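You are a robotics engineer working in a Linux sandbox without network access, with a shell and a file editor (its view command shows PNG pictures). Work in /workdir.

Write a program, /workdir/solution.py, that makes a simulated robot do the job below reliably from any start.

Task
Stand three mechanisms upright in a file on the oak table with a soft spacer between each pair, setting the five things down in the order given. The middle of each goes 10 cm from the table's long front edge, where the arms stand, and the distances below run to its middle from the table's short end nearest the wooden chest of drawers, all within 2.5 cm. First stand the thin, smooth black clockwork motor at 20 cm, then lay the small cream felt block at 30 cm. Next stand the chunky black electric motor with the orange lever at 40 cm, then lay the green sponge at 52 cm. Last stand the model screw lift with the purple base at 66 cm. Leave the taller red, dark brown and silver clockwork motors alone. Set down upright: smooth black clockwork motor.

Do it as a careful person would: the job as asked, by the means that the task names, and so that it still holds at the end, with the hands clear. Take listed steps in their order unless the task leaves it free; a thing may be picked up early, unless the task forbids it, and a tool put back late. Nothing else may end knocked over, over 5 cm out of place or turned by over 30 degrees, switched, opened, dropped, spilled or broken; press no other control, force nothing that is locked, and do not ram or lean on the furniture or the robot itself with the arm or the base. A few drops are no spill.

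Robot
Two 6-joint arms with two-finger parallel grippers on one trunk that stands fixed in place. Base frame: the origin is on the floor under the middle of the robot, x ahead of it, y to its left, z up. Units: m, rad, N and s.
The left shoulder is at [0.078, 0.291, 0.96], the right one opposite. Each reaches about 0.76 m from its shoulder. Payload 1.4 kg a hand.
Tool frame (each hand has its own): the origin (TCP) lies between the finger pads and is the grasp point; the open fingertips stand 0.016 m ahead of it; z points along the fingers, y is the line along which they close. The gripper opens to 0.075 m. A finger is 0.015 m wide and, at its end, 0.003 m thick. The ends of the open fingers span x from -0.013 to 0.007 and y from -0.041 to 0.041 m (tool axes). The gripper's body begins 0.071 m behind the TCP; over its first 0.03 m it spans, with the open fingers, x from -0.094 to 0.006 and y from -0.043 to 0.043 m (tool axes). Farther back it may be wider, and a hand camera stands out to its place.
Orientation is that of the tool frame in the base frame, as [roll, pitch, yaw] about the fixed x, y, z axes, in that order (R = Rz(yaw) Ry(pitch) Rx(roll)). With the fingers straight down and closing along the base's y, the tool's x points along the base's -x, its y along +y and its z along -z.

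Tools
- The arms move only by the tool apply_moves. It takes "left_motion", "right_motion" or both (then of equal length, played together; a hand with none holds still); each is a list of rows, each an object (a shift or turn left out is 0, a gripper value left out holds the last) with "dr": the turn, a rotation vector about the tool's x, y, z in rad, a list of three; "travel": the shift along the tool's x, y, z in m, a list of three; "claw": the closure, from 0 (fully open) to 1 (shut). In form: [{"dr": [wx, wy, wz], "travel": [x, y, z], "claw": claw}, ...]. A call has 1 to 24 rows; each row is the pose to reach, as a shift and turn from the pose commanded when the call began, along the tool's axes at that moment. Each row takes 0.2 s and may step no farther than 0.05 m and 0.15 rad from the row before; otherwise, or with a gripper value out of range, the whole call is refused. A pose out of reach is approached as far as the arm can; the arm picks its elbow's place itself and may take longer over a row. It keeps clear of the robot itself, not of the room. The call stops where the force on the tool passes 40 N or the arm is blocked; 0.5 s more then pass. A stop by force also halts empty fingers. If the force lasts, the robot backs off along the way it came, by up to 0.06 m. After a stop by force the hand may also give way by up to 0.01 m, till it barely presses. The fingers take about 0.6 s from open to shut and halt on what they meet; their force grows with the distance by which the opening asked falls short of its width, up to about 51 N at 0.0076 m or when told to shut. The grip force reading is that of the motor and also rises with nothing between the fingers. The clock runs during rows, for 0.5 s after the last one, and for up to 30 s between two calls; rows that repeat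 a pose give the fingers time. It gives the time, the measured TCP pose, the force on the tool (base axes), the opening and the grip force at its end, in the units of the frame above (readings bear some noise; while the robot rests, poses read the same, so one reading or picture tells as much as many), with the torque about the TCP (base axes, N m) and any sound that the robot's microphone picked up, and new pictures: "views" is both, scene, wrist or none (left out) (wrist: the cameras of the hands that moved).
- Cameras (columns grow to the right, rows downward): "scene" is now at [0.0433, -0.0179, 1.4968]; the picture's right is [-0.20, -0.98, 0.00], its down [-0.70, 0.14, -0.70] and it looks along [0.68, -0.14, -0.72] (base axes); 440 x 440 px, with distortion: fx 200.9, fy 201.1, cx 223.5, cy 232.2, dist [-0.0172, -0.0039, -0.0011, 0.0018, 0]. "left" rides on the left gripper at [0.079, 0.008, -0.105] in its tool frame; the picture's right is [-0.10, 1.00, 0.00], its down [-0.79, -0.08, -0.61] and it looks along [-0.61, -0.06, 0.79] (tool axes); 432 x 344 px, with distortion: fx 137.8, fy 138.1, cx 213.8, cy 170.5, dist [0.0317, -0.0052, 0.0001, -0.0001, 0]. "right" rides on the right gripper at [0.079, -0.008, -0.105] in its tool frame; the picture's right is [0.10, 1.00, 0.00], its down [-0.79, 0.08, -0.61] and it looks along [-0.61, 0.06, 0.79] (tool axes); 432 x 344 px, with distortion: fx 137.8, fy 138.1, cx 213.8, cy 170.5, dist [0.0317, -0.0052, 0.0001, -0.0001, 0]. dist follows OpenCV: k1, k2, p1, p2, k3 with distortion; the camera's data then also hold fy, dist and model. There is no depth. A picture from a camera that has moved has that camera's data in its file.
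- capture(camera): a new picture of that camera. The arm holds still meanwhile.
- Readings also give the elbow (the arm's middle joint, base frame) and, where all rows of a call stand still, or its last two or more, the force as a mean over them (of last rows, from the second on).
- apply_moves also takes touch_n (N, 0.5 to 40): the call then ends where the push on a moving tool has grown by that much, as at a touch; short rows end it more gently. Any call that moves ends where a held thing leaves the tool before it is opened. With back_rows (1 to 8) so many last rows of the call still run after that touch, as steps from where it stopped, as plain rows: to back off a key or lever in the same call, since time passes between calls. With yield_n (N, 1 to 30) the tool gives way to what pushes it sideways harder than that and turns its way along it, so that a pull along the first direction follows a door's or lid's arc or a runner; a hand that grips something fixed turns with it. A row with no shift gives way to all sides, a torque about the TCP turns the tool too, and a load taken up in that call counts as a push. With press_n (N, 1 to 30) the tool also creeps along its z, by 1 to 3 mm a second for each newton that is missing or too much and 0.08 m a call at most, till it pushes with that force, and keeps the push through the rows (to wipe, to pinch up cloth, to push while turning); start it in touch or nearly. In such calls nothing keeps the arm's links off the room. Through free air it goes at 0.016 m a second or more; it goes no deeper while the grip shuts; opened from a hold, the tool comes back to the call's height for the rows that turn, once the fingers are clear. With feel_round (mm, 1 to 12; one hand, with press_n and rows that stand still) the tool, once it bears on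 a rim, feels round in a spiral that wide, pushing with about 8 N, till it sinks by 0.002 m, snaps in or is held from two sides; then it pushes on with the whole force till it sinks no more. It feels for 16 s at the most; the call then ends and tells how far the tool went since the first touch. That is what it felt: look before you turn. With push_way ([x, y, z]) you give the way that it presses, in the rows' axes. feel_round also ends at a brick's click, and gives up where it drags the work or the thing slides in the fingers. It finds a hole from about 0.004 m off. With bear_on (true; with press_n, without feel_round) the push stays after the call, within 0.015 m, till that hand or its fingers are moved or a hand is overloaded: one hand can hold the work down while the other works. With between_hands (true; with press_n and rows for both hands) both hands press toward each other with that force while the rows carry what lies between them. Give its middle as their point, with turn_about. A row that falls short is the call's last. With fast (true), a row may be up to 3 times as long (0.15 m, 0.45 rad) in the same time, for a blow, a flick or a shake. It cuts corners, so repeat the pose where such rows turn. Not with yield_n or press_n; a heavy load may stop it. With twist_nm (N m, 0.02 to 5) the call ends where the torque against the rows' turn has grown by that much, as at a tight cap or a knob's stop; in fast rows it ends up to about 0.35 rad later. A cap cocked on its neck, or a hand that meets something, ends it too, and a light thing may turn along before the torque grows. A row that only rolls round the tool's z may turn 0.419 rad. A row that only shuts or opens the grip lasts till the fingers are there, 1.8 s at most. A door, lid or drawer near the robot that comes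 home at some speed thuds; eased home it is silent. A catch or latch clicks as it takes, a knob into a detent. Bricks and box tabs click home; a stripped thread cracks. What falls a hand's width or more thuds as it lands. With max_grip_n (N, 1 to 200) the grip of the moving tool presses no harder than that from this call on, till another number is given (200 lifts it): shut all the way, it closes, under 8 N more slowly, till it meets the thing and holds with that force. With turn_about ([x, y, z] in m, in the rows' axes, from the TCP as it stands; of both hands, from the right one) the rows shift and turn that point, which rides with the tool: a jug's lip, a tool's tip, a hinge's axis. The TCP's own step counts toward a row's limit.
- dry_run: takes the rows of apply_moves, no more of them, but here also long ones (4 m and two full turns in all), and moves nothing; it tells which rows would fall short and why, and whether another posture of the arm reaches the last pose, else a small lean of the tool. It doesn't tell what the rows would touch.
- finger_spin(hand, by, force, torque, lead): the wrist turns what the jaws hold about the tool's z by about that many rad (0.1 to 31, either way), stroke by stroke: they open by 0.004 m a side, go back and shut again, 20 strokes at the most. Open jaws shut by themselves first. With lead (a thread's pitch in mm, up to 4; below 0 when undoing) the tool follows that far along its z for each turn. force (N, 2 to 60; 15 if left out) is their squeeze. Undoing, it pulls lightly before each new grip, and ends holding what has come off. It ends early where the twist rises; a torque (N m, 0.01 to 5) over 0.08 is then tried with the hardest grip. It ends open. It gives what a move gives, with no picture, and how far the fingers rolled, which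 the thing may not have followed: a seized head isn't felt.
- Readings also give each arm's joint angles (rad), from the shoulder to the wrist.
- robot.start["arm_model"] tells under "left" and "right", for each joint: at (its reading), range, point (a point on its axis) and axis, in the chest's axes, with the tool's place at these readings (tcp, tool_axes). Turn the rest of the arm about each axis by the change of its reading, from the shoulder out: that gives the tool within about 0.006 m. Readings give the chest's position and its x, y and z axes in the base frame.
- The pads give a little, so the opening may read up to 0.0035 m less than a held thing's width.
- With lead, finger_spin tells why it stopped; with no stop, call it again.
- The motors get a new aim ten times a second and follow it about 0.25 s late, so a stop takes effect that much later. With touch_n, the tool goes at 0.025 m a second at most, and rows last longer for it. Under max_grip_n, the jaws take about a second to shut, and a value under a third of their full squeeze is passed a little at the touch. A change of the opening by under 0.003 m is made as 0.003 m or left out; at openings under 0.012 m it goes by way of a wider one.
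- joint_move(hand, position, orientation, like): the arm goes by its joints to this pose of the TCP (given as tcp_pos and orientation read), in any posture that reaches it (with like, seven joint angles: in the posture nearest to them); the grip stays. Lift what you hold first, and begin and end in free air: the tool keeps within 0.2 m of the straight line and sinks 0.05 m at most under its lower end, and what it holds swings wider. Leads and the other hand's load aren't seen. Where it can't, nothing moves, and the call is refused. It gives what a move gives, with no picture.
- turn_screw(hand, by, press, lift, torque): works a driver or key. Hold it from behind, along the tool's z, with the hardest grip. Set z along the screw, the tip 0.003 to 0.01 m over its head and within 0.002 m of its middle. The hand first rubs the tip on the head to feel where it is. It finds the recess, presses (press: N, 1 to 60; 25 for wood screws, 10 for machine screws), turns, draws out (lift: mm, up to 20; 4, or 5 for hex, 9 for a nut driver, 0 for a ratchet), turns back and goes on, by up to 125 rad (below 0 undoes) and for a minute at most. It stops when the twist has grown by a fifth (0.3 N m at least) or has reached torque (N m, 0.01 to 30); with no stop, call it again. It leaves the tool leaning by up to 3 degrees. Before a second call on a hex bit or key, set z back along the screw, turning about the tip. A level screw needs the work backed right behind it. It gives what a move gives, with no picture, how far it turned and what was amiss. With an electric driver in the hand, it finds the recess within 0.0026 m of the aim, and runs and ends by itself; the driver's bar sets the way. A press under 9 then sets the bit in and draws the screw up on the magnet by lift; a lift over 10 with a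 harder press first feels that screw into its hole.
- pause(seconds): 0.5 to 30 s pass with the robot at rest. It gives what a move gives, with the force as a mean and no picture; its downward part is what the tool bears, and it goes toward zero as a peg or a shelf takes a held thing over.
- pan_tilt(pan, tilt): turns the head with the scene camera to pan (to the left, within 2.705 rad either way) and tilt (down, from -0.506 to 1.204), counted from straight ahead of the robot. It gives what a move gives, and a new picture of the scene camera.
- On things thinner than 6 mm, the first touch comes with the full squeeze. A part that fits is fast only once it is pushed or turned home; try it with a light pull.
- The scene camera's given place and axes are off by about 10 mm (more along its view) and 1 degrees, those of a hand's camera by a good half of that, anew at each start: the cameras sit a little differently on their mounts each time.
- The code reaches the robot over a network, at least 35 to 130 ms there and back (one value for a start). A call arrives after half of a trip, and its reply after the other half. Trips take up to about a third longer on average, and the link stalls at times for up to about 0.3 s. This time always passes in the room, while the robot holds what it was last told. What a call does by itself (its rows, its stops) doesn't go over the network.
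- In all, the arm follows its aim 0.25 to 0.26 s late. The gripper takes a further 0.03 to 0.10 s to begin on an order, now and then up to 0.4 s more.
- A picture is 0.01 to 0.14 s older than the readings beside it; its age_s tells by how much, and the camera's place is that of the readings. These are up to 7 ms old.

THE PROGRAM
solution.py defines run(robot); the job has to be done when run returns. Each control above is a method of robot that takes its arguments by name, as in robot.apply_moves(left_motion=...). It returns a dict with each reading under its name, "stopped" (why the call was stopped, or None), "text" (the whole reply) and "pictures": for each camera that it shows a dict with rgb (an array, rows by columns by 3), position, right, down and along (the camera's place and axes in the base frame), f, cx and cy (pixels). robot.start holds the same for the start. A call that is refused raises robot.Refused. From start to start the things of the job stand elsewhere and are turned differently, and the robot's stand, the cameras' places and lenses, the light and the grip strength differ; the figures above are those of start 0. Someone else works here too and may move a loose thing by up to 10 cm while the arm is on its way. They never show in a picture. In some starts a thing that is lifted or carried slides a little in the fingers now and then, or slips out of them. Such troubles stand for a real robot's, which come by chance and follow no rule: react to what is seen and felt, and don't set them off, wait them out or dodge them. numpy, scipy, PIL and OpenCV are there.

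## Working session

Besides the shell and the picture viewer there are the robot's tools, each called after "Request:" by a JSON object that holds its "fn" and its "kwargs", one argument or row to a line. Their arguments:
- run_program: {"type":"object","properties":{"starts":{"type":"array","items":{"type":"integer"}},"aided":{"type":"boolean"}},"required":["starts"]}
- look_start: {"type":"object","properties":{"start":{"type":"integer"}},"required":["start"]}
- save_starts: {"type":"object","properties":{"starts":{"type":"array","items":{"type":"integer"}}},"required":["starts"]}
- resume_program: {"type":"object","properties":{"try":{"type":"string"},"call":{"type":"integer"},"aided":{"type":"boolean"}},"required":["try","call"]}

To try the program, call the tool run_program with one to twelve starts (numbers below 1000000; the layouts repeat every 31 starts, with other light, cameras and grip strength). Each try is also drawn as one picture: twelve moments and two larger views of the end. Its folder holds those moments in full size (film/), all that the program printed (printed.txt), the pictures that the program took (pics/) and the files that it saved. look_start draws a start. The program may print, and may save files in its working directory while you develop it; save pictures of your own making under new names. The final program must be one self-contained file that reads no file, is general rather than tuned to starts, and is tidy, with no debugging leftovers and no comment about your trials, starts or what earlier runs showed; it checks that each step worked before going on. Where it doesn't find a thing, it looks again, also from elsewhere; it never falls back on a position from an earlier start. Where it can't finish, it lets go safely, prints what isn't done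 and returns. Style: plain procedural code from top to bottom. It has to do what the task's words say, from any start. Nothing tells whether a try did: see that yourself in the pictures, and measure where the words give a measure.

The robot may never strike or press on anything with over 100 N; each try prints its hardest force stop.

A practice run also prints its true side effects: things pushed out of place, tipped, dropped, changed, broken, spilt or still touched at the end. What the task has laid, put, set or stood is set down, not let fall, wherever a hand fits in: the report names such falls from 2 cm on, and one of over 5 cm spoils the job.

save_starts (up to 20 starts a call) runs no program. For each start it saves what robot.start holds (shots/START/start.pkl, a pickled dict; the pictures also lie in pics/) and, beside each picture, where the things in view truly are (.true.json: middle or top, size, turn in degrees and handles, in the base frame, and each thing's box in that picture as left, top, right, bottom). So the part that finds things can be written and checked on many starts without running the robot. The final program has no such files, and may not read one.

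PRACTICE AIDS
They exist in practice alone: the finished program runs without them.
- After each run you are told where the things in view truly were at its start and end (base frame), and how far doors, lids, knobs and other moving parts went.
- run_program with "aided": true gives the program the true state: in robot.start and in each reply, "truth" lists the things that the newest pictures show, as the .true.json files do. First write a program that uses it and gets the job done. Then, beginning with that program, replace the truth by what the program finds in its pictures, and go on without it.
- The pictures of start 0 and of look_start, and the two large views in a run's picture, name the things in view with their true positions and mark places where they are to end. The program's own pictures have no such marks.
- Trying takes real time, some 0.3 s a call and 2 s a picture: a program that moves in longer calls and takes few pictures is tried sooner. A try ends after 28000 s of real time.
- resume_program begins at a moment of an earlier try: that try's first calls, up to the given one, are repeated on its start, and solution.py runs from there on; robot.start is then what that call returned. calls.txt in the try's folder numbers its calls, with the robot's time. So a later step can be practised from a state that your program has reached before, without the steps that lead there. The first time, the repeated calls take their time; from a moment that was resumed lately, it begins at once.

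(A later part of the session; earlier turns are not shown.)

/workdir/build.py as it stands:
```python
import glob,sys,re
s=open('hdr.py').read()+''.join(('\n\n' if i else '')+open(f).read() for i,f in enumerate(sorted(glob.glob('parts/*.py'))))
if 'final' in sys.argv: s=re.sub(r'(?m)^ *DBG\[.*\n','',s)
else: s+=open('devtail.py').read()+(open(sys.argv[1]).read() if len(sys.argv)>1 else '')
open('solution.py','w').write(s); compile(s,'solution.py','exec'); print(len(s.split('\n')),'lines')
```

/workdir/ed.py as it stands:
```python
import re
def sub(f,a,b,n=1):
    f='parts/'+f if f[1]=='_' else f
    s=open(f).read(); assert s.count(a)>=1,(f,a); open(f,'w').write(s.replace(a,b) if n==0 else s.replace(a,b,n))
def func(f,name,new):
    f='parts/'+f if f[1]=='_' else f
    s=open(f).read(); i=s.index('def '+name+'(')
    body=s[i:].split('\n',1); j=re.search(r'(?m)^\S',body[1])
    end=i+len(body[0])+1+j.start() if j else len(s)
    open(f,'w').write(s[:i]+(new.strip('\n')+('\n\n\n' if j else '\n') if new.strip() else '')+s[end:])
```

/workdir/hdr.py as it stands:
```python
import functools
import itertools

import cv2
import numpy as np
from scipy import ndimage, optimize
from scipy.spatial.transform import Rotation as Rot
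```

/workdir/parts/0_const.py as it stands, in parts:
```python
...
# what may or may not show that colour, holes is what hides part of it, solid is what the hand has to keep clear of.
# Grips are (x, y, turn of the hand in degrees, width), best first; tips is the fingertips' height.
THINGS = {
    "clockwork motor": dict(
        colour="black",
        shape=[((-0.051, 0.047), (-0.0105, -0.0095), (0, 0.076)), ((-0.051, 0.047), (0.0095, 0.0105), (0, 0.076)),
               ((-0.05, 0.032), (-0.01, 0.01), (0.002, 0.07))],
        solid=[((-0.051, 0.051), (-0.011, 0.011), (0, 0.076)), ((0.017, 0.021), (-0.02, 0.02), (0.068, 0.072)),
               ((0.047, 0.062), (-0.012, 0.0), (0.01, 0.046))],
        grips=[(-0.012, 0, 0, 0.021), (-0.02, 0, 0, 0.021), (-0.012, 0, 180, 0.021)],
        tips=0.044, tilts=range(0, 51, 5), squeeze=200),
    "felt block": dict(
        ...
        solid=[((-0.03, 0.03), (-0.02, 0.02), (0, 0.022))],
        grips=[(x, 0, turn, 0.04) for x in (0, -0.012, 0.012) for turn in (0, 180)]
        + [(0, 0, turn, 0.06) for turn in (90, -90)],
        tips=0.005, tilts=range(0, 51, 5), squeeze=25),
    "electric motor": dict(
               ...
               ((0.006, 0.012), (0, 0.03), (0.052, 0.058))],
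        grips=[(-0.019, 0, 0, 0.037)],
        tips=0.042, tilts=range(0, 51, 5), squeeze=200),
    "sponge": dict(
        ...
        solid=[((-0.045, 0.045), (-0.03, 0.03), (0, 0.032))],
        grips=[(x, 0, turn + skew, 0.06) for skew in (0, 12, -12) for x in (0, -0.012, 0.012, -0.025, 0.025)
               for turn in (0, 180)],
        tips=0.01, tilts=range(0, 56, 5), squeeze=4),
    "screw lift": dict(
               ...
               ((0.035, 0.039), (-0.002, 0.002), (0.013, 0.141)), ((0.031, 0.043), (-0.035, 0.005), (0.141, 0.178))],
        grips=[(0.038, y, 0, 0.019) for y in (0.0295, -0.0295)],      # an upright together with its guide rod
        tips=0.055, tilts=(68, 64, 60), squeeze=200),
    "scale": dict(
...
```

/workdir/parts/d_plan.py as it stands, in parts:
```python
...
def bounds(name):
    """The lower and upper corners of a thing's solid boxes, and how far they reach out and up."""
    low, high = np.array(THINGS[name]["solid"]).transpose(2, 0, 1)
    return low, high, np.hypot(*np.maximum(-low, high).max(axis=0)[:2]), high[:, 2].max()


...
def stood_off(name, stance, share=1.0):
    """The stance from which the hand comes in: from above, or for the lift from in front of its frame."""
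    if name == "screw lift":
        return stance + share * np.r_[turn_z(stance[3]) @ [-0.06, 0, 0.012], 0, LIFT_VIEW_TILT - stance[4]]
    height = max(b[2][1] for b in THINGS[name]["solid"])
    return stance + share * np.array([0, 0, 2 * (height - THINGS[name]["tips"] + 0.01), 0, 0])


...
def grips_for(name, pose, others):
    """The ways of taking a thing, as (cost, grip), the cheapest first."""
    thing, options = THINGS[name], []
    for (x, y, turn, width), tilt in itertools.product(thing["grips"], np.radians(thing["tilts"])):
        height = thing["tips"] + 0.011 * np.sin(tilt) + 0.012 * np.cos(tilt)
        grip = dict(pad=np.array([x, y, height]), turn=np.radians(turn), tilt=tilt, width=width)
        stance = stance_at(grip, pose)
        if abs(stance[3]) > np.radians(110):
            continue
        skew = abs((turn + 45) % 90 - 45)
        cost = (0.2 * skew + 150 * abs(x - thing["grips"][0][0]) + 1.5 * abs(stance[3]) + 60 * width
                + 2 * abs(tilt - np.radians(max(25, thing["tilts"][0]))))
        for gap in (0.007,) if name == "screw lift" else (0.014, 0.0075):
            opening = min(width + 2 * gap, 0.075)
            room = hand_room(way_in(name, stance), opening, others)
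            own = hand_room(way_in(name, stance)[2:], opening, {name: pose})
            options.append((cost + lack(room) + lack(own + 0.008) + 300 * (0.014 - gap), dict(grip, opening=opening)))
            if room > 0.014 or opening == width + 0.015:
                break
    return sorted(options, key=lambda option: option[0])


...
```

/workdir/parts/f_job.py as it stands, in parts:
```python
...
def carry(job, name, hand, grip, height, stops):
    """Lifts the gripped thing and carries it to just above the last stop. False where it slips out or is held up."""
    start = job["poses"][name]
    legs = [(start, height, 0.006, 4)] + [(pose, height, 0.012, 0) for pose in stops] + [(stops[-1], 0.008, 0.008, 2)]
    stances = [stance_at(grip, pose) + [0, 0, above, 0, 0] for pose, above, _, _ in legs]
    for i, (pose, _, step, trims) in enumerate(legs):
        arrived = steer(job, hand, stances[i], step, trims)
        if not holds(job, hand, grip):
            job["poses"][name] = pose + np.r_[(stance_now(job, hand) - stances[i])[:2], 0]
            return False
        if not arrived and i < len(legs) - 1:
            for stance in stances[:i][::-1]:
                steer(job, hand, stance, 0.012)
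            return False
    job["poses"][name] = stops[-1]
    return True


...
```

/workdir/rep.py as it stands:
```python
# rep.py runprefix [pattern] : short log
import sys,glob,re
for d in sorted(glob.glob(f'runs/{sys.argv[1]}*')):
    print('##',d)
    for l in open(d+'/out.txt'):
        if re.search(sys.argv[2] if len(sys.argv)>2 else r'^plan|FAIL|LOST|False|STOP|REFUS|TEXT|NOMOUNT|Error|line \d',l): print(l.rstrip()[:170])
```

View /workdir/v/a.png

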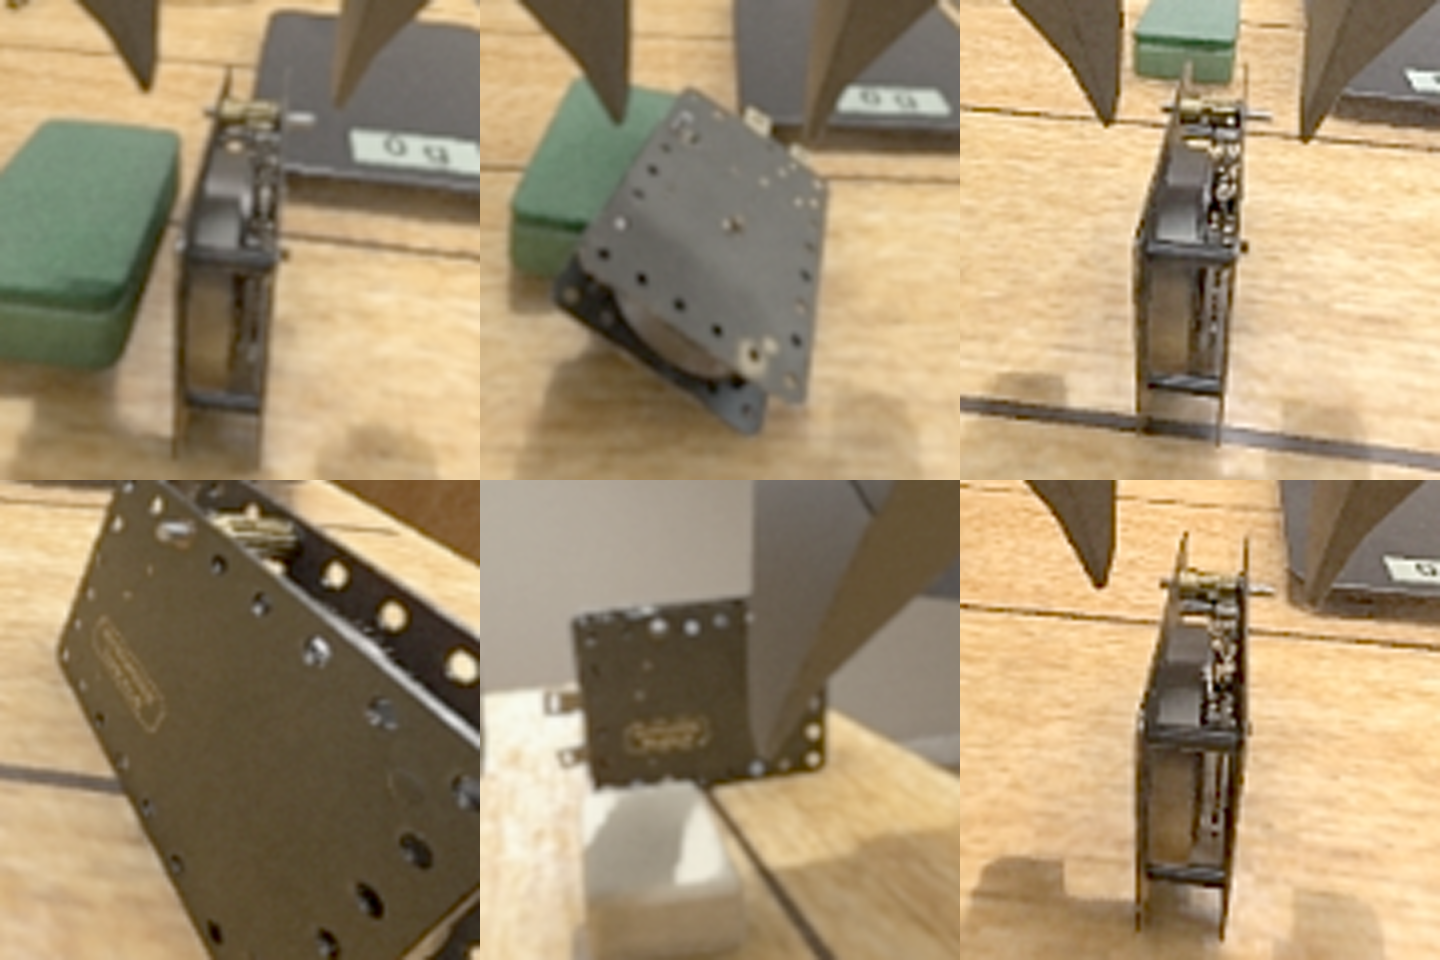

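```bash
cd /workdir && python - <<'E'
from ed import *
sub('0_const.py','''# Grips are (x, y, turn of the hand in degrees, width), best first; tips is the fingertips' height.''','''# Grips are (x, y, height of the fingertips, turn of the hand in degrees, width), best first.''')
sub('0_const.py','''        grips=[(-0.012, 0, 0, 0.021), (-0.02, 0, 0, 0.021), (-0.012, 0, 180, 0.021)],
        tips=0.044, tilts''','''        grips=[(x, 0, tips, turn, 0.021) for tips in (0.024, 0.034, 0.044)
               for x, turn in ((-0.012, 0), (-0.02, 0), (-0.012, 180))],
        tilts''')
sub('0_const.py','''        grips=[(x, 0, turn, 0.04) for x in (0, -0.012, 0.012) for turn in (0, 180)]
        + [(0, 0, turn, 0.06) for turn in (90, -90)],
        tips=0.005, tilts''','''        grips=[(x, 0, 0.005, turn, 0.04) for x in (0, -0.012, 0.012) for turn in (0, 180)]
        + [(0, 0, 0.005, turn, 0.06) for turn in (90, -90)],
        tilts''')
sub('0_const.py','''        grips=[(-0.019, 0, 0, 0.037)],
        tips=0.042, tilts''','''        grips=[(-0.019, 0, 0.042, 0, 0.037)],
        tilts''')
sub('0_const.py','''        grips=[(x, 0, turn + skew, 0.06) for skew in (0, 12, -12) for x in (0, -0.012, 0.012, -0.025, 0.025)
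               for turn in (0, 180)],
        tips=0.01, tilts''','''        grips=[(x, 0, 0.01, turn + skew, 0.06) for skew in (0, 12, -12) for x in (0, -0.012, 0.012, -0.025, 0.025)
               for turn in (0, 180)],
        tilts''')
sub('0_const.py','''        grips=[(0.038, y, 0, 0.019) for y in (0.0295, -0.0295)],      # an upright together with its guide rod
        tips=0.055, tilts''','''        grips=[(0.038, y, 0.055, 0, 0.019) for y in (0.0295, -0.0295)],      # an upright together with its guide rod
        tilts''')
sub('d_plan.py','''    height = max(b[2][1] for b in THINGS[name]["solid"])
    return stance + share * np.array([0, 0, 2 * (height - THINGS[name]["tips"] + 0.01), 0, 0])''','''    depth = bounds(name)[3] - THINGS[name]["grips"][0][2]
    return stance + share * np.array([0, 0, 2 * (depth + 0.01), 0, 0])''')
sub('d_plan.py','''    for (x, y, turn, width), tilt in itertools.product(thing["grips"], np.radians(thing["tilts"])):
        height = thing["tips"] + 0.011''','''    best_x, _, best_tips = thing["grips"][0][:3]
    for (x, y, tips, turn, width), tilt in itertools.product(thing["grips"], np.radians(thing["tilts"])):
        height = tips + 0.011''')
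sub('d_plan.py','''150 * abs(x - thing["grips"][0][0]) + 1.5''','''150 * abs(x - best_x) + 400 * (tips - best_tips) + 1.5''')
E
grep -n 'tips' parts/*.py | cut -c1-160; cat t_plan.py; time python t_plan.py 2>&1 | cut -c1-200 | tail -35; grep -h 'refit clock' runs/01[4-6]*/out.txt runs/020*/out.txt | sed 's/.*match //' | cut -c1-4 | sort | uniq -c | tr '\n' ' '
```

```text
parts/0_const.py:22:# Grips are (x, y, height of the fingertips, turn of the hand in degrees, width), best first.
parts/0_const.py:30:        grips=[(x, 0, tips, turn, 0.021) for tips in (0.024, 0.034, 0.044)
parts/d_plan.py:150:    best_x, _, best_tips = thing["grips"][0][:3]
parts/d_plan.py:151:    for (x, y, tips, turn, width), tilt in itertools.product(thing["grips"], np.radians(thing["tilts"])):
parts/d_plan.py:152:        height = tips + 0.011 * np.sin(tilt) + 0.012 * np.cos(tilt)
parts/d_plan.py:158:        cost = (0.2 * skew + 150 * abs(x - best_x) + 400 * (tips - best_tips) + 1.5 * abs(stance[3]) + 60 * width
from ld import *
import json,time,sys
def layout(s):
    T={}
    for f in glob.glob(f'shots/{s}/**/*.true.json',recursive=True):
        d=json.load(open(f)); d=d if isinstance(d,list) else d.get('things',d)
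        for t in d: T[t['name']]=t
    t=T['table front']['top']; table=np.array([t[0]-.13,t[1]-1,0])
    P={LONG[n]:tpose(T[NAMES[n]],n) for n in NAMES}; P['scale']=table+[.39,.115,0]
    return table,P
d=pickle.load(open('shots/0/start.pkl','rb'))
def show(table,P):
    job=dict(arms=d['arm_model'],chest=np.array(d['chest position']),error={h:np.zeros(6) for h in HANDS},table=table,poses=P); o=''; t0=time.time()
    for name,a in FILE:
        g=on_table(table,.1,a); p=plan_transfer(job,name,g); oth={k:v for k,v in P.items() if k!=name}
        if p is None: o+=' | NONE'; P[name]=np.r_[g[:2],0]; continue
        st=stance_at(p['grip'],P[name]); room=hand_room(way_in(name,st),p['grip']['opening'],oth); P[name]=p['stops'][-1]
        o+=f" |{p['cost']:3.0f} {p['hand'][0]} t{np.degrees(st[4]):2.0f} r{room*1000:2.0f} h{p['height']*100:.0f}{'c'*(len(p['stops'])-1)}"
        if name=='felt block': o+=f" y{np.degrees(st[3]):.0f}"
        if name in('sponge',): o+=f" x{p['grip']['pad'][0]*1000:.0f} y{np.degrees(P[name][2]):.0f}"
        if name in('screw lift',): o+=f" y{np.degrees(P[name][2]):.0f}"
        if np.hypot(*(P[name][:2]-g[:2]))>.001: o+='*'
    return f'{time.time()-t0:3.0f}s'+o
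if __name__=='__main__':
  for s in (map(int,sys.argv[1:]) if sys.argv[1:] else range(31)): print(f'{s:2d}',show(*layout(s)),flush=True)
 0   4s |  2 r t25 r20 h1 |  5 r t35 r20 h1 y-10 |  3 l t35 r20 h1 | 13 r t50 r20 h3c x0 y0 |  7 l t68 r16 h1 y0
 1   4s |  2 r t25 r20 h1 | 10 r t30 r 7 h1 y12 |  3 l t25 r20 h1 | 14 r t40 r20 h4c x-12 y12 |  7 l t68 r16 h1 y0
 2   2s |  2 r t25 r20 h1 |  3 r t30 r20 h1 y3 |  3 l t25 r20 h1 |  8 r t50 r20 h1c x0 y0 |  6 l t68 r16 h1 y0
 3   4s |  2 r t25 r20 h1 |  5 r t35 r20 h1 y1 |  3 l t25 r20 h1 | 10 r t40 r20 h4c x0 y0 |  6 l t68 r16 h1 y0
 4   3s |  2 r t25 r20 h1 |  5 r t30 r20 h1 y26 |  3 l t25 r20 h1 | 12 l t40 r20 h1c x0 y0 |  6 l t68 r16 h1 y0
 5   3s |  5 r t30 r14 h1 | 20 r t45 r12 h1c y90 |  3 l t25 r20 h1 | 10 l t40 r17 h4c x0 y0 |  7 l t68 r16 h1 y0
 6   4s |  2 r t25 r20 h1 | 15 r t45 r15 h4c y90 |  3 l t25 r20 h1 | 10 r t40 r20 h4c x0 y0 |  6 l t68 r16 h1 y0
 7   4s |  5 r t25 r12 h1 |  5 r t35 r20 h1 y-9 |  3 l t30 r20 h1 | 11 r t40 r19 h4c x0 y0 |  7 l t68 r16 h1 y0
 8   4s |  2 r t25 r20 h1 |  3 r t30 r17 h1 y-2 |  3 l t25 r20 h1 | 10 r t40 r20 h4c x0 y0 |  7 l t68 r16 h1 y0
 9   4s |  2 r t25 r20 h1 |  4 r t30 r20 h1 y31 |  4 l t35 r20 h1 | 15 r t40 r18 h4c x-25 y0 |  6 l t68 r16 h1 y0
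10   2s |  2 r t25 r20 h1 |  4 r t25 r20 h1 y32 |  3 l t35 r20 h1 |  9 r t35 r20 h3c x0 y0 |  7 l t68 r16 h1 y0
11   3s |  2 r t25 r20 h1 |  5 r t30 r20 h1 y11 |  3 l t30 r20 h1 | 12 r t40 r20 h4c x0 y0 |  7 l t68 r16 h1 y0
12   3s |  2 r t25 r20 h1 | 12 r t50 r10 h1 y74 |  3 l t30 r20 h1 | 10 r t40 r20 h4c x0 y0 |  6 l t68 r16 h1 y0
13   2s |  2 r t25 r20 h1 |  4 r t25 r20 h1 y25 |  3 l t25 r20 h1 | 15 r t50 r 7 h1c x0 y0 |  7 l t68 r16 h1 y0
14   3s |  2 r t25 r20 h1 |  5 l t35 r13 h1 y6 |  3 l t25 r20 h1 | 19 l t50 r19 h1c x-12 y0 |  7 l t68 r16 h1 y0
15   3s |  2 r t25 r20 h1 |  3 r t30 r20 h1 y6 |  3 l t25 r20 h1 | 17 r t45 r20 h4c x-12 y0 |  6 l t68 r16 h1 y0
16   3s |  2 r t25 r20 h1 |  4 r t30 r20 h1 y-1 |  3 l t30 r20 h1 | 12 r t40 r14 h4c x-12 y0 |  7 l t68 r16 h1 y0
17   3s |  2 r t25 r20 h1 |  4 r t35 r20 h1 y-8 |  3 l t35 r20 h1 | 10 r t40 r20 h4c x0 y0 |  6 l t68 r16 h1 y0
18   3s |  2 r t25 r20 h1 |  5 r t30 r20 h1 y17 |  3 l t30 r20 h1 | 10 r t40 r20 h4c x0 y0 |  7 l t68 r16 h1 y0
19   2s |  2 r t25 r20 h1 |  6 r t30 r20 h1 y46 |  3 l t25 r20 h1 | 12 l t40 r13 h4c x0 y0 |  6 l t68 r16 h1 y0
20   2s |  2 r t25 r20 h1 |  7 r t30 r13 h1 y31 |  3 l t35 r20 h1 |  9 r t50 r20 h1c x0 y0 |  6 l t68 r16 h1 y0
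21   3s |  2 r t25 r20 h1 |  5 r t30 r20 h1 y66 |  3 l t25 r20 h1 | 10 r t40 r20 h4c x0 y0 |  7 l t68 r16 h1 y0
22   3s |  2 r t30 r20 h1 | 16 r t45 r 5 h1 y46 |  3 l t35 r20 h1 | 16 r t45 r14 h4c x-12 y0 |  6 l t68 r16 h1 y0
23   3s |  7 r t25 r14 h1 |  5 l t30 r19 h1 y-29 |  3 l t25 r20 h1 | 10 l t40 r15 h4c x0 y0 |  7 l t68 r16 h1 y0
24   2s |  4 r t25 r16 h1 |  4 r t25 r18 h1 y49 |  3 l t35 r20 h1 | 22 r t25 r14 h1c x-25 y12 |  6 l t68 r16 h1 y0
25   3s |  2 r t25 r20 h1 |  4 r t30 r20 h1 y35 |  3 l t25 r20 h1 | 10 r t50 r20 h1cc x12 y0 |  6 l t68 r16 h1 y0
26   3s |  2 r t25 r20 h1 |  3 r t35 r20 h1 y-2 |  3 l t30 r20 h1 | 10 r t40 r20 h4c x0 y0 |  7 l t68 r16 h1 y0
27   3s |  2 r t25 r20 h1 |  5 r t35 r19 h1 y-10 |  3 l t25 r20 h1 | 10 r t40 r19 h4c x0 y0 |  6 l t68 r16 h1 y0
28   3s |  2 r t30 r20 h1 |  4 r t30 r20 h1 y32 |  3 l t35 r20 h1 | 24 r t45 r12 h4c x-25 y0 |  7 l t68 r16 h1 y0
29   2s |  2 r t25 r20 h1 |  4 r t35 r20 h1 y-2 |  4 l t30 r20 h1 |  8 r t30 r20 h1c x0 y12 |  6 l t68 r16 h1 y0
30   6s |  2 r t25 r20 h1 | 13 r t40 r 8 h1c y15 |  3 l t30 r20 h1 | 11 l t40 r14 h4c x0 y0 |  6 l t68 r16 h1 y0
      1 0.46       1 0.47       1 0.48       1 0.49       1 0.51       1 0.55       1 0.56       2 0.61       2 0.63       1 0.64       1 0.65       3 0.66       2 0.67       3 0.68       6 0.69       4 0.70       1 0.71       7 0.72       1 0.73       4 0.74       3 0.75       4 0.76       7 0.77       7 0.78       2 0.79       4 0.80       1 0.81       3 0.82       2 0.83       1 0.84 
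real	1m36.836s
user	1m36.794s
sys	0m0.213s
```

```bash
cd /workdir && python build.py
```

```text
1156 lines
```

Request:
{"fn": "run_program", "kwargs": {
  "starts": [100,16,35,36,38,54]
}}

```text
start 100: the program ran to its end; ended at 506 s after 335 calls; force stops 0; side effects: none; picture: runs/022_start100/film.png
truly, at the start (base frame, m): smooth black clockwork motor middle [0.546, -0.209, 0.798], turned 1.0 degrees; table front top [0.46, 0.6, 0.76], turned -90.0 degrees; hard felt polishing block middle [0.474, -0.021, 0.771], turned 81.0 degrees; electric motor middle [0.545, 0.149, 0.792], turned 0.0 degrees; sponge middle [0.566, -0.144, 0.776]; model screw lift middle [0.675, 0.362, 0.831], turned -90.0 degrees; lift screw crank middle [0.712, 0.348, 0.878], turned to -0.0 degrees (shut 0.0, open 2160.0); smooth black clockwork motor drive shaft middle [0.565, -0.21, 0.83], turned to 0.0 degrees (shut 0.0, open 360.0); lift platform middle [0.688, 0.362, 0.781], slid to -0.0 (shut 0.0, open 0.049)
truly, at the end (base frame, m): smooth black clockwork motor middle [0.426, -0.206, 0.798], turned -1.0 degrees; table front top [0.46, 0.6, 0.76], turned -90.0 degrees; hard felt polishing block middle [0.435, -0.101, 0.771], turned 90.0 degrees; electric motor middle [0.43, 0.007, 0.792], turned 1.0 degrees; sponge middle [0.432, 0.122, 0.776]; model screw lift middle [0.428, 0.263, 0.831], turned -92.0 degrees
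truly, parts that move: lift screw crank turns from 0 (shut) to 2160 (open) degrees: -0 at the start, -0 to 0.2 on the way, 0.2 at the end; smooth black clockwork motor drive shaft turns from 0 (shut) to 360 (open) degrees: 0 at the start, -1.7 to 0.9 on the way, -1.7 at the end; lift platform slides from 0 (shut) to 49 (open) mm: -0 at the start, -0 to -0 on the way, 0 at the end; electric motor shaft turns from 0 (shut) to 360 (open) degrees: 0 at the start, 0 to 0 on the way, 0 at the end; kitchen scale tare button slides from 0 (shut) to 2 (open) mm: -0 at the start, -0 to -0 on the way, -0 at the end; electric motor reversing lever turns from 0 (shut) to 28 (open) degrees: 0 at the start, 0 to 0 on the way, 0 at the end; outer terminal nut turns from 0 (shut) to 360 (open) degrees: -0 at the start, -0 to -0 on the way, -0 at the end; smooth black clockwork motor winding square turns from 0 (shut) to -360 (open) degrees: 0 at the start, 0 to 0 on the way, 0 at the end
All five things are in their places.

start 16: the program ran to its end; ended at 310 s after 193 calls; force stops 0; side effects: none; picture: runs/022_start16/film.png
truly, at the start (base frame, m): smooth black clockwork motor middle [0.508, -0.19, 0.798], turned 0.0 degrees; table front top [0.46, 0.6, 0.76], turned -90.0 degrees; hard felt polishing block middle [0.544, -0.085, 0.771], turned 89.0 degrees; electric motor middle [0.544, 0.13, 0.792], turned 0.0 degrees; sponge middle [0.634, -0.07, 0.776]; model screw lift middle [0.681, 0.295, 0.831], turned -90.0 degrees; electric motor shaft middle [0.516, 0.117, 0.792], turned to 0.0 degrees (shut 0.0, open 360.0); smooth black clockwork motor drive shaft middle [0.527, -0.191, 0.83], turned to 0.0 degrees (shut 0.0, open 360.0); lift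 screw crank middle [0.718, 0.281, 0.878], turned to -0.0 degrees (shut 0.0, open 2160.0)
truly, at the end (base frame, m): smooth black clockwork motor middle [0.508, -0.188, 0.798], turned -1.0 degrees; table front top [0.46, 0.6, 0.76], turned -90.0 degrees; hard felt polishing block middle [0.544, -0.085, 0.771], turned 89.0 degrees; electric motor middle [0.544, 0.13, 0.792], turned 0.0 degrees; sponge middle [0.634, -0.07, 0.776]; model screw lift middle [0.681, 0.295, 0.831], turned -90.0 degrees
truly, parts that move: electric motor shaft turns from 0 (shut) to 360 (open) degrees: 0 at the start, 0 to 0 on the way, 0 at the end; smooth black clockwork motor drive shaft turns from 0 (shut) to 360 (open) degrees: 0 at the start, 0 to 0 on the way, 0 at the end; lift screw crank turns from 0 (shut) to 2160 (open) degrees: -0 at the start, -0 to -0 on the way, -0 at the end; lift platform slides from 0 (shut) to 49 (open) mm: -0 at the start, -0 to -0 on the way, -0 at the end; kitchen scale tare button slides from 0 (shut) to 2 (open) mm: -0 at the start, -0 to -0 on the way, -0 at the end; electric motor reversing lever turns from 0 (shut) to 28 (open) degrees: 0 at the start, 0 to 0 on the way, 0 at the end; smooth black clockwork motor winding square turns from 0 (shut) to -360 (open) degrees: 0 at the start, 0 to 0 on the way, 0 at the end
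Not done: clockwork motor, felt block, electric motor, sponge, screw lift - the clockwork motor wouldn't go to its place

start 35: the program ran to its end; ended at 311 s after 194 calls; force stops 0; side effects: none; picture: runs/022_start35/film.png
truly, at the start (base frame, m): smooth black clockwork motor middle [0.493, -0.161, 0.798], turned 0.0 degrees; table front top [0.46, 0.6, 0.76], turned -90.0 degrees; hard felt polishing block middle [0.459, 0.04, 0.771], turned -64.0 degrees; electric motor middle [0.519, 0.154, 0.792], turned 0.0 degrees; sponge middle [0.601, 0.043, 0.776]; model screw lift middle [0.617, 0.314, 0.831], turned -90.0 degrees; electric motor shaft middle [0.491, 0.141, 0.792], turned to 0.0 degrees (shut 0.0, open 360.0); smooth black clockwork motor drive shaft middle [0.512, -0.162, 0.83], turned to 0.0 degrees (shut 0.0, open 360.0); lift screw crank middle [0.654, 0.3, 0.878], turned to -0.0 degrees (shut 0.0, open 2160.0); lift platform middle [0.63, 0.314, 0.781], slid to -0.0 (shut 0.0, open 0.049)
truly, at the end (base frame, m): smooth black clockwork motor middle [0.494, -0.154, 0.798], turned -1.0 degrees; table front top [0.46, 0.6, 0.76], turned -90.0 degrees; hard felt polishing block middle [0.459, 0.04, 0.771], turned -64.0 degrees; electric motor middle [0.519, 0.154, 0.792], turned 0.0 degrees; sponge middle [0.601, 0.043, 0.776]; model screw lift middle [0.617, 0.314, 0.831], turned -90.0 degrees
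truly, parts that move: electric motor shaft turns from 0 (shut) to 360 (open) degrees: 0 at the start, 0 to 0 on the way, 0 at the end; smooth black clockwork motor drive shaft turns from 0 (shut) to 360 (open) degrees: 0 at the start, 0 to 0 on the way, 0 at the end; lift screw crank turns from 0 (shut) to 2160 (open) degrees: -0 at the start, -0 to -0 on the way, -0 at the end; lift platform slides from 0 (shut) to 49 (open) mm: -0 at the start, -0 to -0 on the way, -0 at the end; kitchen scale tare button slides from 0 (shut) to 2 (open) mm: -0 at the start, -0 to -0 on the way, -0 at the end; electric motor reversing lever turns from 0 (shut) to 28 (open) degrees: 0 at the start, 0 to 0 on the way, 0 at the end
Not done: clockwork motor, felt block, electric motor, sponge, screw lift - the clockwork motor wouldn't go to its place

start 36: the program ran to its end; ended at 289 s after 182 calls; force stops 0; side effects: none; picture: runs/022_start36/film.png
truly, at the start (base frame, m): smooth black clockwork motor middle [0.51, -0.083, 0.798], turned 0.0 degrees; table front top [0.41, 0.65, 0.76], turned -90.0 degrees; hard felt polishing block middle [0.53, 0.05, 0.771], turned 0.0 degrees; electric motor middle [0.51, 0.122, 0.792], turned 0.0 degrees; sponge middle [0.56, -0.023, 0.776]; model screw lift middle [0.627, 0.275, 0.831], turned -90.0 degrees; electric motor shaft middle [0.482, 0.109, 0.792], turned to 0.0 degrees (shut 0.0, open 360.0); lift screw crank middle [0.664, 0.261, 0.878], turned to -0.0 degrees (shut 0.0, open 2160.0); lift platform middle [0.64, 0.275, 0.781], slid to -0.0 (shut 0.0, open 0.049); kitchen scale tare button middle [0.584, -0.29, 0.779], slid to -0.0 (shut 0.0, open 0.002); smooth black clockwork motor drive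 shaft middle [0.529, -0.084, 0.83], turned to 0.0 degrees (shut 0.0, open 360.0)
truly, at the end (base frame, m): smooth black clockwork motor middle [0.381, -0.149, 0.798], turned 0.0 degrees; table front top [0.41, 0.65, 0.76], turned -90.0 degrees; hard felt polishing block middle [0.382, -0.05, 0.771], turned -89.0 degrees; electric motor middle [0.377, 0.054, 0.792], turned 0.0 degrees; sponge middle [0.383, 0.173, 0.776]; model screw lift middle [0.382, 0.312, 0.831], turned -90.0 degrees; lift screw crank middle [0.42, 0.298, 0.878], turned to 0.1 degrees (shut 0.0, open 2160.0); lift platform middle [0.396, 0.312, 0.781], slid to 0.0 (shut 0.0, open 0.049)
truly, parts that move: electric motor shaft turns from 0 (shut) to 360 (open) degrees: 0 at the start, 0 to 0 on the way, -0 at the end; lift screw crank turns from 0 (shut) to 2160 (open) degrees: -0 at the start, -0 to 0.1 on the way, 0.1 at the end; lift platform slides from 0 (shut) to 49 (open) mm: -0 at the start, -0 to -0 on the way, 0 at the end; kitchen scale tare button slides from 0 (shut) to 2 (open) mm: -0 at the start, -0 to -0 on the way, -0 at the end; smooth black clockwork motor drive shaft turns from 0 (shut) to 360 (open) degrees: 0 at the start, 0 to 0 on the way, -0 at the end; electric motor reversing lever turns from 0 (shut) to 28 (open) degrees: 0 at the start, 0 to 0 on the way, 0 at the end; outer terminal nut turns from 0 (shut) to 360 (open) degrees: -0 at the start, -0 to -0 on the way, -0 at the end; smooth black motor brake lever turns from 0 (shut) to -22 (open) degrees: 0 at the start, 0 to 0 on the way, 0 at the end
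All five things are in their places.

start 38: the program ran to its end; ended at 537 s after 347 calls; force stops 0; side effects: none; picture: runs/022_start38/film.png
truly, at the start (base frame, m): smooth black clockwork motor middle [0.546, -0.209, 0.798], turned 1.0 degrees; table front top [0.46, 0.6, 0.76], turned -90.0 degrees; hard felt polishing block middle [0.474, -0.021, 0.771], turned 81.0 degrees; electric motor middle [0.545, 0.149, 0.792], turned 0.0 degrees; sponge middle [0.566, -0.144, 0.776]; model screw lift middle [0.675, 0.362, 0.831], turned -90.0 degrees; electric motor shaft middle [0.517, 0.136, 0.792], turned to 0.0 degrees (shut 0.0, open 360.0); lift screw crank middle [0.712, 0.348, 0.878], turned to -0.0 degrees (shut 0.0, open 2160.0); smooth black clockwork motor drive shaft middle [0.565, -0.21, 0.83], turned to 0.0 degrees (shut 0.0, open 360.0); lift platform middle [0.688, 0.362, 0.781], slid to -0.0 (shut 0.0, open 0.049); kitchen scale tare button middle [0.634, -0.34, 0.779], slid to -0.0 (shut 0.0, open 0.002)
truly, at the end (base frame, m): smooth black clockwork motor middle [0.425, -0.2, 0.798], turned 0.0 degrees; table front top [0.46, 0.6, 0.76], turned -90.0 degrees; hard felt polishing block middle [0.434, -0.098, 0.771], turned 90.0 degrees; electric motor middle [0.431, 0.007, 0.792], turned 0.0 degrees; sponge middle [0.431, 0.124, 0.776]; model screw lift middle [0.432, 0.261, 0.831], turned -90.0 degrees
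truly, parts that move: electric motor shaft turns from 0 (shut) to 360 (open) degrees: 0 at the start, 0 to 0 on the way, -0 at the end; lift screw crank turns from 0 (shut) to 2160 (open) degrees: -0 at the start, -0 to 0.2 on the way, 0.2 at the end; smooth black clockwork motor drive shaft turns from 0 (shut) to 360 (open) degrees: 0 at the start, 0 to 0 on the way, 0 at the end; lift platform slides from 0 (shut) to 49 (open) mm: -0 at the start, -0 to -0 on the way, 0 at the end; kitchen scale tare button slides from 0 (shut) to 2 (open) mm: -0 at the start, -0 to -0 on the way, -0 at the end; electric motor reversing lever turns from 0 (shut) to 28 (open) degrees: 0 at the start, 0 to 0 on the way, 0 at the end; outer terminal nut turns from 0 (shut) to 360 (open) degrees: -0 at the start, -0 to -0 on the way, 0 at the end; smooth black motor brake lever turns from 0 (shut) to -22 (open) degrees: 0 at the start, 0 to 0 on the way, 0 at the end
All five things are in their places.

start 54: the program ran to its end; ended at 280 s after 182 calls; force stops 0; side effects: none; picture: runs/022_start54/film.png
truly, at the start (base frame, m): smooth black clockwork motor middle [0.472, -0.106, 0.798], turned 0.0 degrees; table front top [0.41, 0.65, 0.76], turned -90.0 degrees; hard felt polishing block middle [0.457, -0.04, 0.771], turned 61.0 degrees; electric motor middle [0.457, 0.148, 0.792], turned 0.0 degrees; sponge middle [0.554, -0.021, 0.776]; model screw lift middle [0.583, 0.3, 0.831], turned -90.0 degrees; electric motor shaft middle [0.429, 0.135, 0.792], turned to 0.0 degrees (shut 0.0, open 360.0); lift screw crank middle [0.62, 0.286, 0.878], turned to -0.0 degrees (shut 0.0, open 2160.0); smooth black clockwork motor drive shaft middle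 [0.491, -0.106, 0.83], turned to 0.0 degrees (shut 0.0, open 360.0); lift platform middle [0.596, 0.3, 0.781], slid to -0.0 (shut 0.0, open 0.049)
truly, at the end (base frame, m): smooth black clockwork motor middle [0.381, -0.151, 0.798], turned 0.0 degrees; table front top [0.41, 0.65, 0.76], turned -90.0 degrees; hard felt polishing block middle [0.383, -0.048, 0.771], turned 90.0 degrees; electric motor middle [0.375, 0.054, 0.792], turned 0.0 degrees; sponge middle [0.385, 0.171, 0.776]; model screw lift middle [0.38, 0.309, 0.831], turned -91.0 degrees; lift screw crank middle [0.417, 0.295, 0.878], turned to -0.0 degrees (shut 0.0, open 2160.0); lift platform middle [0.393, 0.309, 0.781], slid to -0.0 (shut 0.0, open 0.049)
truly, parts that move: electric motor shaft turns from 0 (shut) to 360 (open) degrees: 0 at the start, 0 to 0 on the way, 0 at the end; lift screw crank turns from 0 (shut) to 2160 (open) degrees: -0 at the start, -0 to -0 on the way, -0 at the end; smooth black clockwork motor drive shaft turns from 0 (shut) to 360 (open) degrees: 0 at the start, 0 to 0 on the way, 0 at the end; lift platform slides from 0 (shut) to 49 (open) mm: -0 at the start, -0 to -0 on the way, -0 at the end; kitchen scale tare button slides from 0 (shut) to 2 (open) mm: -0 at the start, -0 to -0 on the way, -0 at the end; electric motor reversing lever turns from 0 (shut) to 28 (open) degrees: 0 at the start, 0 to 0 on the way, 0 at the end; smooth black motor brake lever turns from 0 (shut) to -22 (open) degrees: 0 at the start, 0 to 0 on the way, 0 at the end; smooth black motor reversing lever turns from 0 (shut) to -20 (open) degrees: 0 at the start, 0 to 0 on the way, 0 at the end
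All five things are in their places.
```

```bash
cd /workdir; python rep.py 022 'FAIL|STOP|REFUS|TEXT|take .* clock|carry.*False|line \d' | cut -c1-150
```

```text
## runs/022_start100
 take c30 clockwork motor False held 0.0279 pad[-12 0 40]
 take c51 clockwork motor False held 0.0279 pad[-11 0 40]
 take c73 clockwork motor False held 0.0279 pad[-11 0 40]
 take c99 clockwork motor False held 0.0282 pad[-12 0 38]
 take c123 clockwork motor False held 0.0279 pad[-12 0 39]
 take c149 clockwork motor False held 0.0279 pad[-11 0 41]
  TEXT 174 heard: click
 take c174 clockwork motor True held 0.0241 pad[-2 0 46]
## runs/022_start16
 take c26 clockwork motor False held 0.0277 pad[-12 0 37]
 take c47 clockwork motor False held 0.0277 pad[-11 0 39]
 take c70 clockwork motor False held 0.0277 pad[-13 0 36]
 take c93 clockwork motor False held 0.0277 pad[-12 0 38]
 take c117 clockwork motor False held 0.0277 pad[-11 0 40]
 take c141 clockwork motor False held 0.0277 pad[-11 0 38]
 take c162 clockwork motor False held 0.0277 pad[-11 0 42]
 take c183 clockwork motor False held 0.0277 pad[-11 0 41]
## runs/022_start35
 take c26 clockwork motor False held 0.0279 pad[-11 0 40]
 take c48 clockwork motor False held 0.0279 pad[-11 0 40]
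 take c70 clockwork motor False held 0.0279 pad[-11 0 40]
 take c91 clockwork motor False held 0.0279 pad[-11 0 41]
 take c117 clockwork motor False held 0.0279 pad[-12 0 38]
 take c138 clockwork motor False held 0.0279 pad[-11 0 41]
 take c162 clockwork motor False held 0.0279 pad[-13 0 38]
 take c184 clockwork motor False held 0.0279 pad[-11 0 40]
## runs/022_start36
 take c27 clockwork motor True held 0.0234 pad[-20 0 40]
## runs/022_start38
 take c29 clockwork motor False held 0.0279 pad[-11 0 39]
 take c56 clockwork motor False held 0.0281 pad[-11 0 41]
 take c79 clockwork motor False held 0.0279 pad[-13 0 38]
 take c101 clockwork motor False held 0.0281 pad[-11 0 40]
 take c123 clockwork motor False held 0.0281 pad[-11 0 40]
 take c147 clockwork motor False held 0.0279 pad[-13 0 39]
 take c169 clockwork motor False held 0.0281 pad[-11 0 40]
  TEXT 194 heard: click
 take c194 clockwork motor True held 0.0235 pad[-12 0 59]
## runs/022_start54
 take c26 clockwork motor True held 0.0234 pad[-18 0 50]
```

```bash
cd /workdir && python - <<'E'
from ed import *
sub('0_const.py','''        grips=[(x, 0, tips, turn, 0.021) for tips in (0.024, 0.034, 0.044)
               for x, turn in ((-0.012, 0), (-0.02, 0), (-0.012, 180))],''','''        grips=[(-0.027, 0, 0.026, 0, 0.023), (-0.025, 0, 0.035, 0, 0.023),        # behind the winding square
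               (-0.012, 0, 0.044, 0, 0.023), (-0.012, 0, 0.044, 180, 0.023)],     # above it''')
sub('0_const.py','''               ((0.047, 0.062), (-0.012, 0.0), (0.01, 0.046))],''','''               ((0.047, 0.062), (-0.012, 0.0), (0.01, 0.046)), ((-0.01, -0.004), (-0.016, 0.0), (0.033, 0.039))],''')
sub('d_plan.py','400 * (tips - best_tips)','300 * (tips - best_tips)')
sub('f_job.py','[(pose, height, 0.012, 0) for pose in stops]','[(pose, height, 0.007, 0) for pose in stops]')
E
python build.py
```

```text
1156 lines
```

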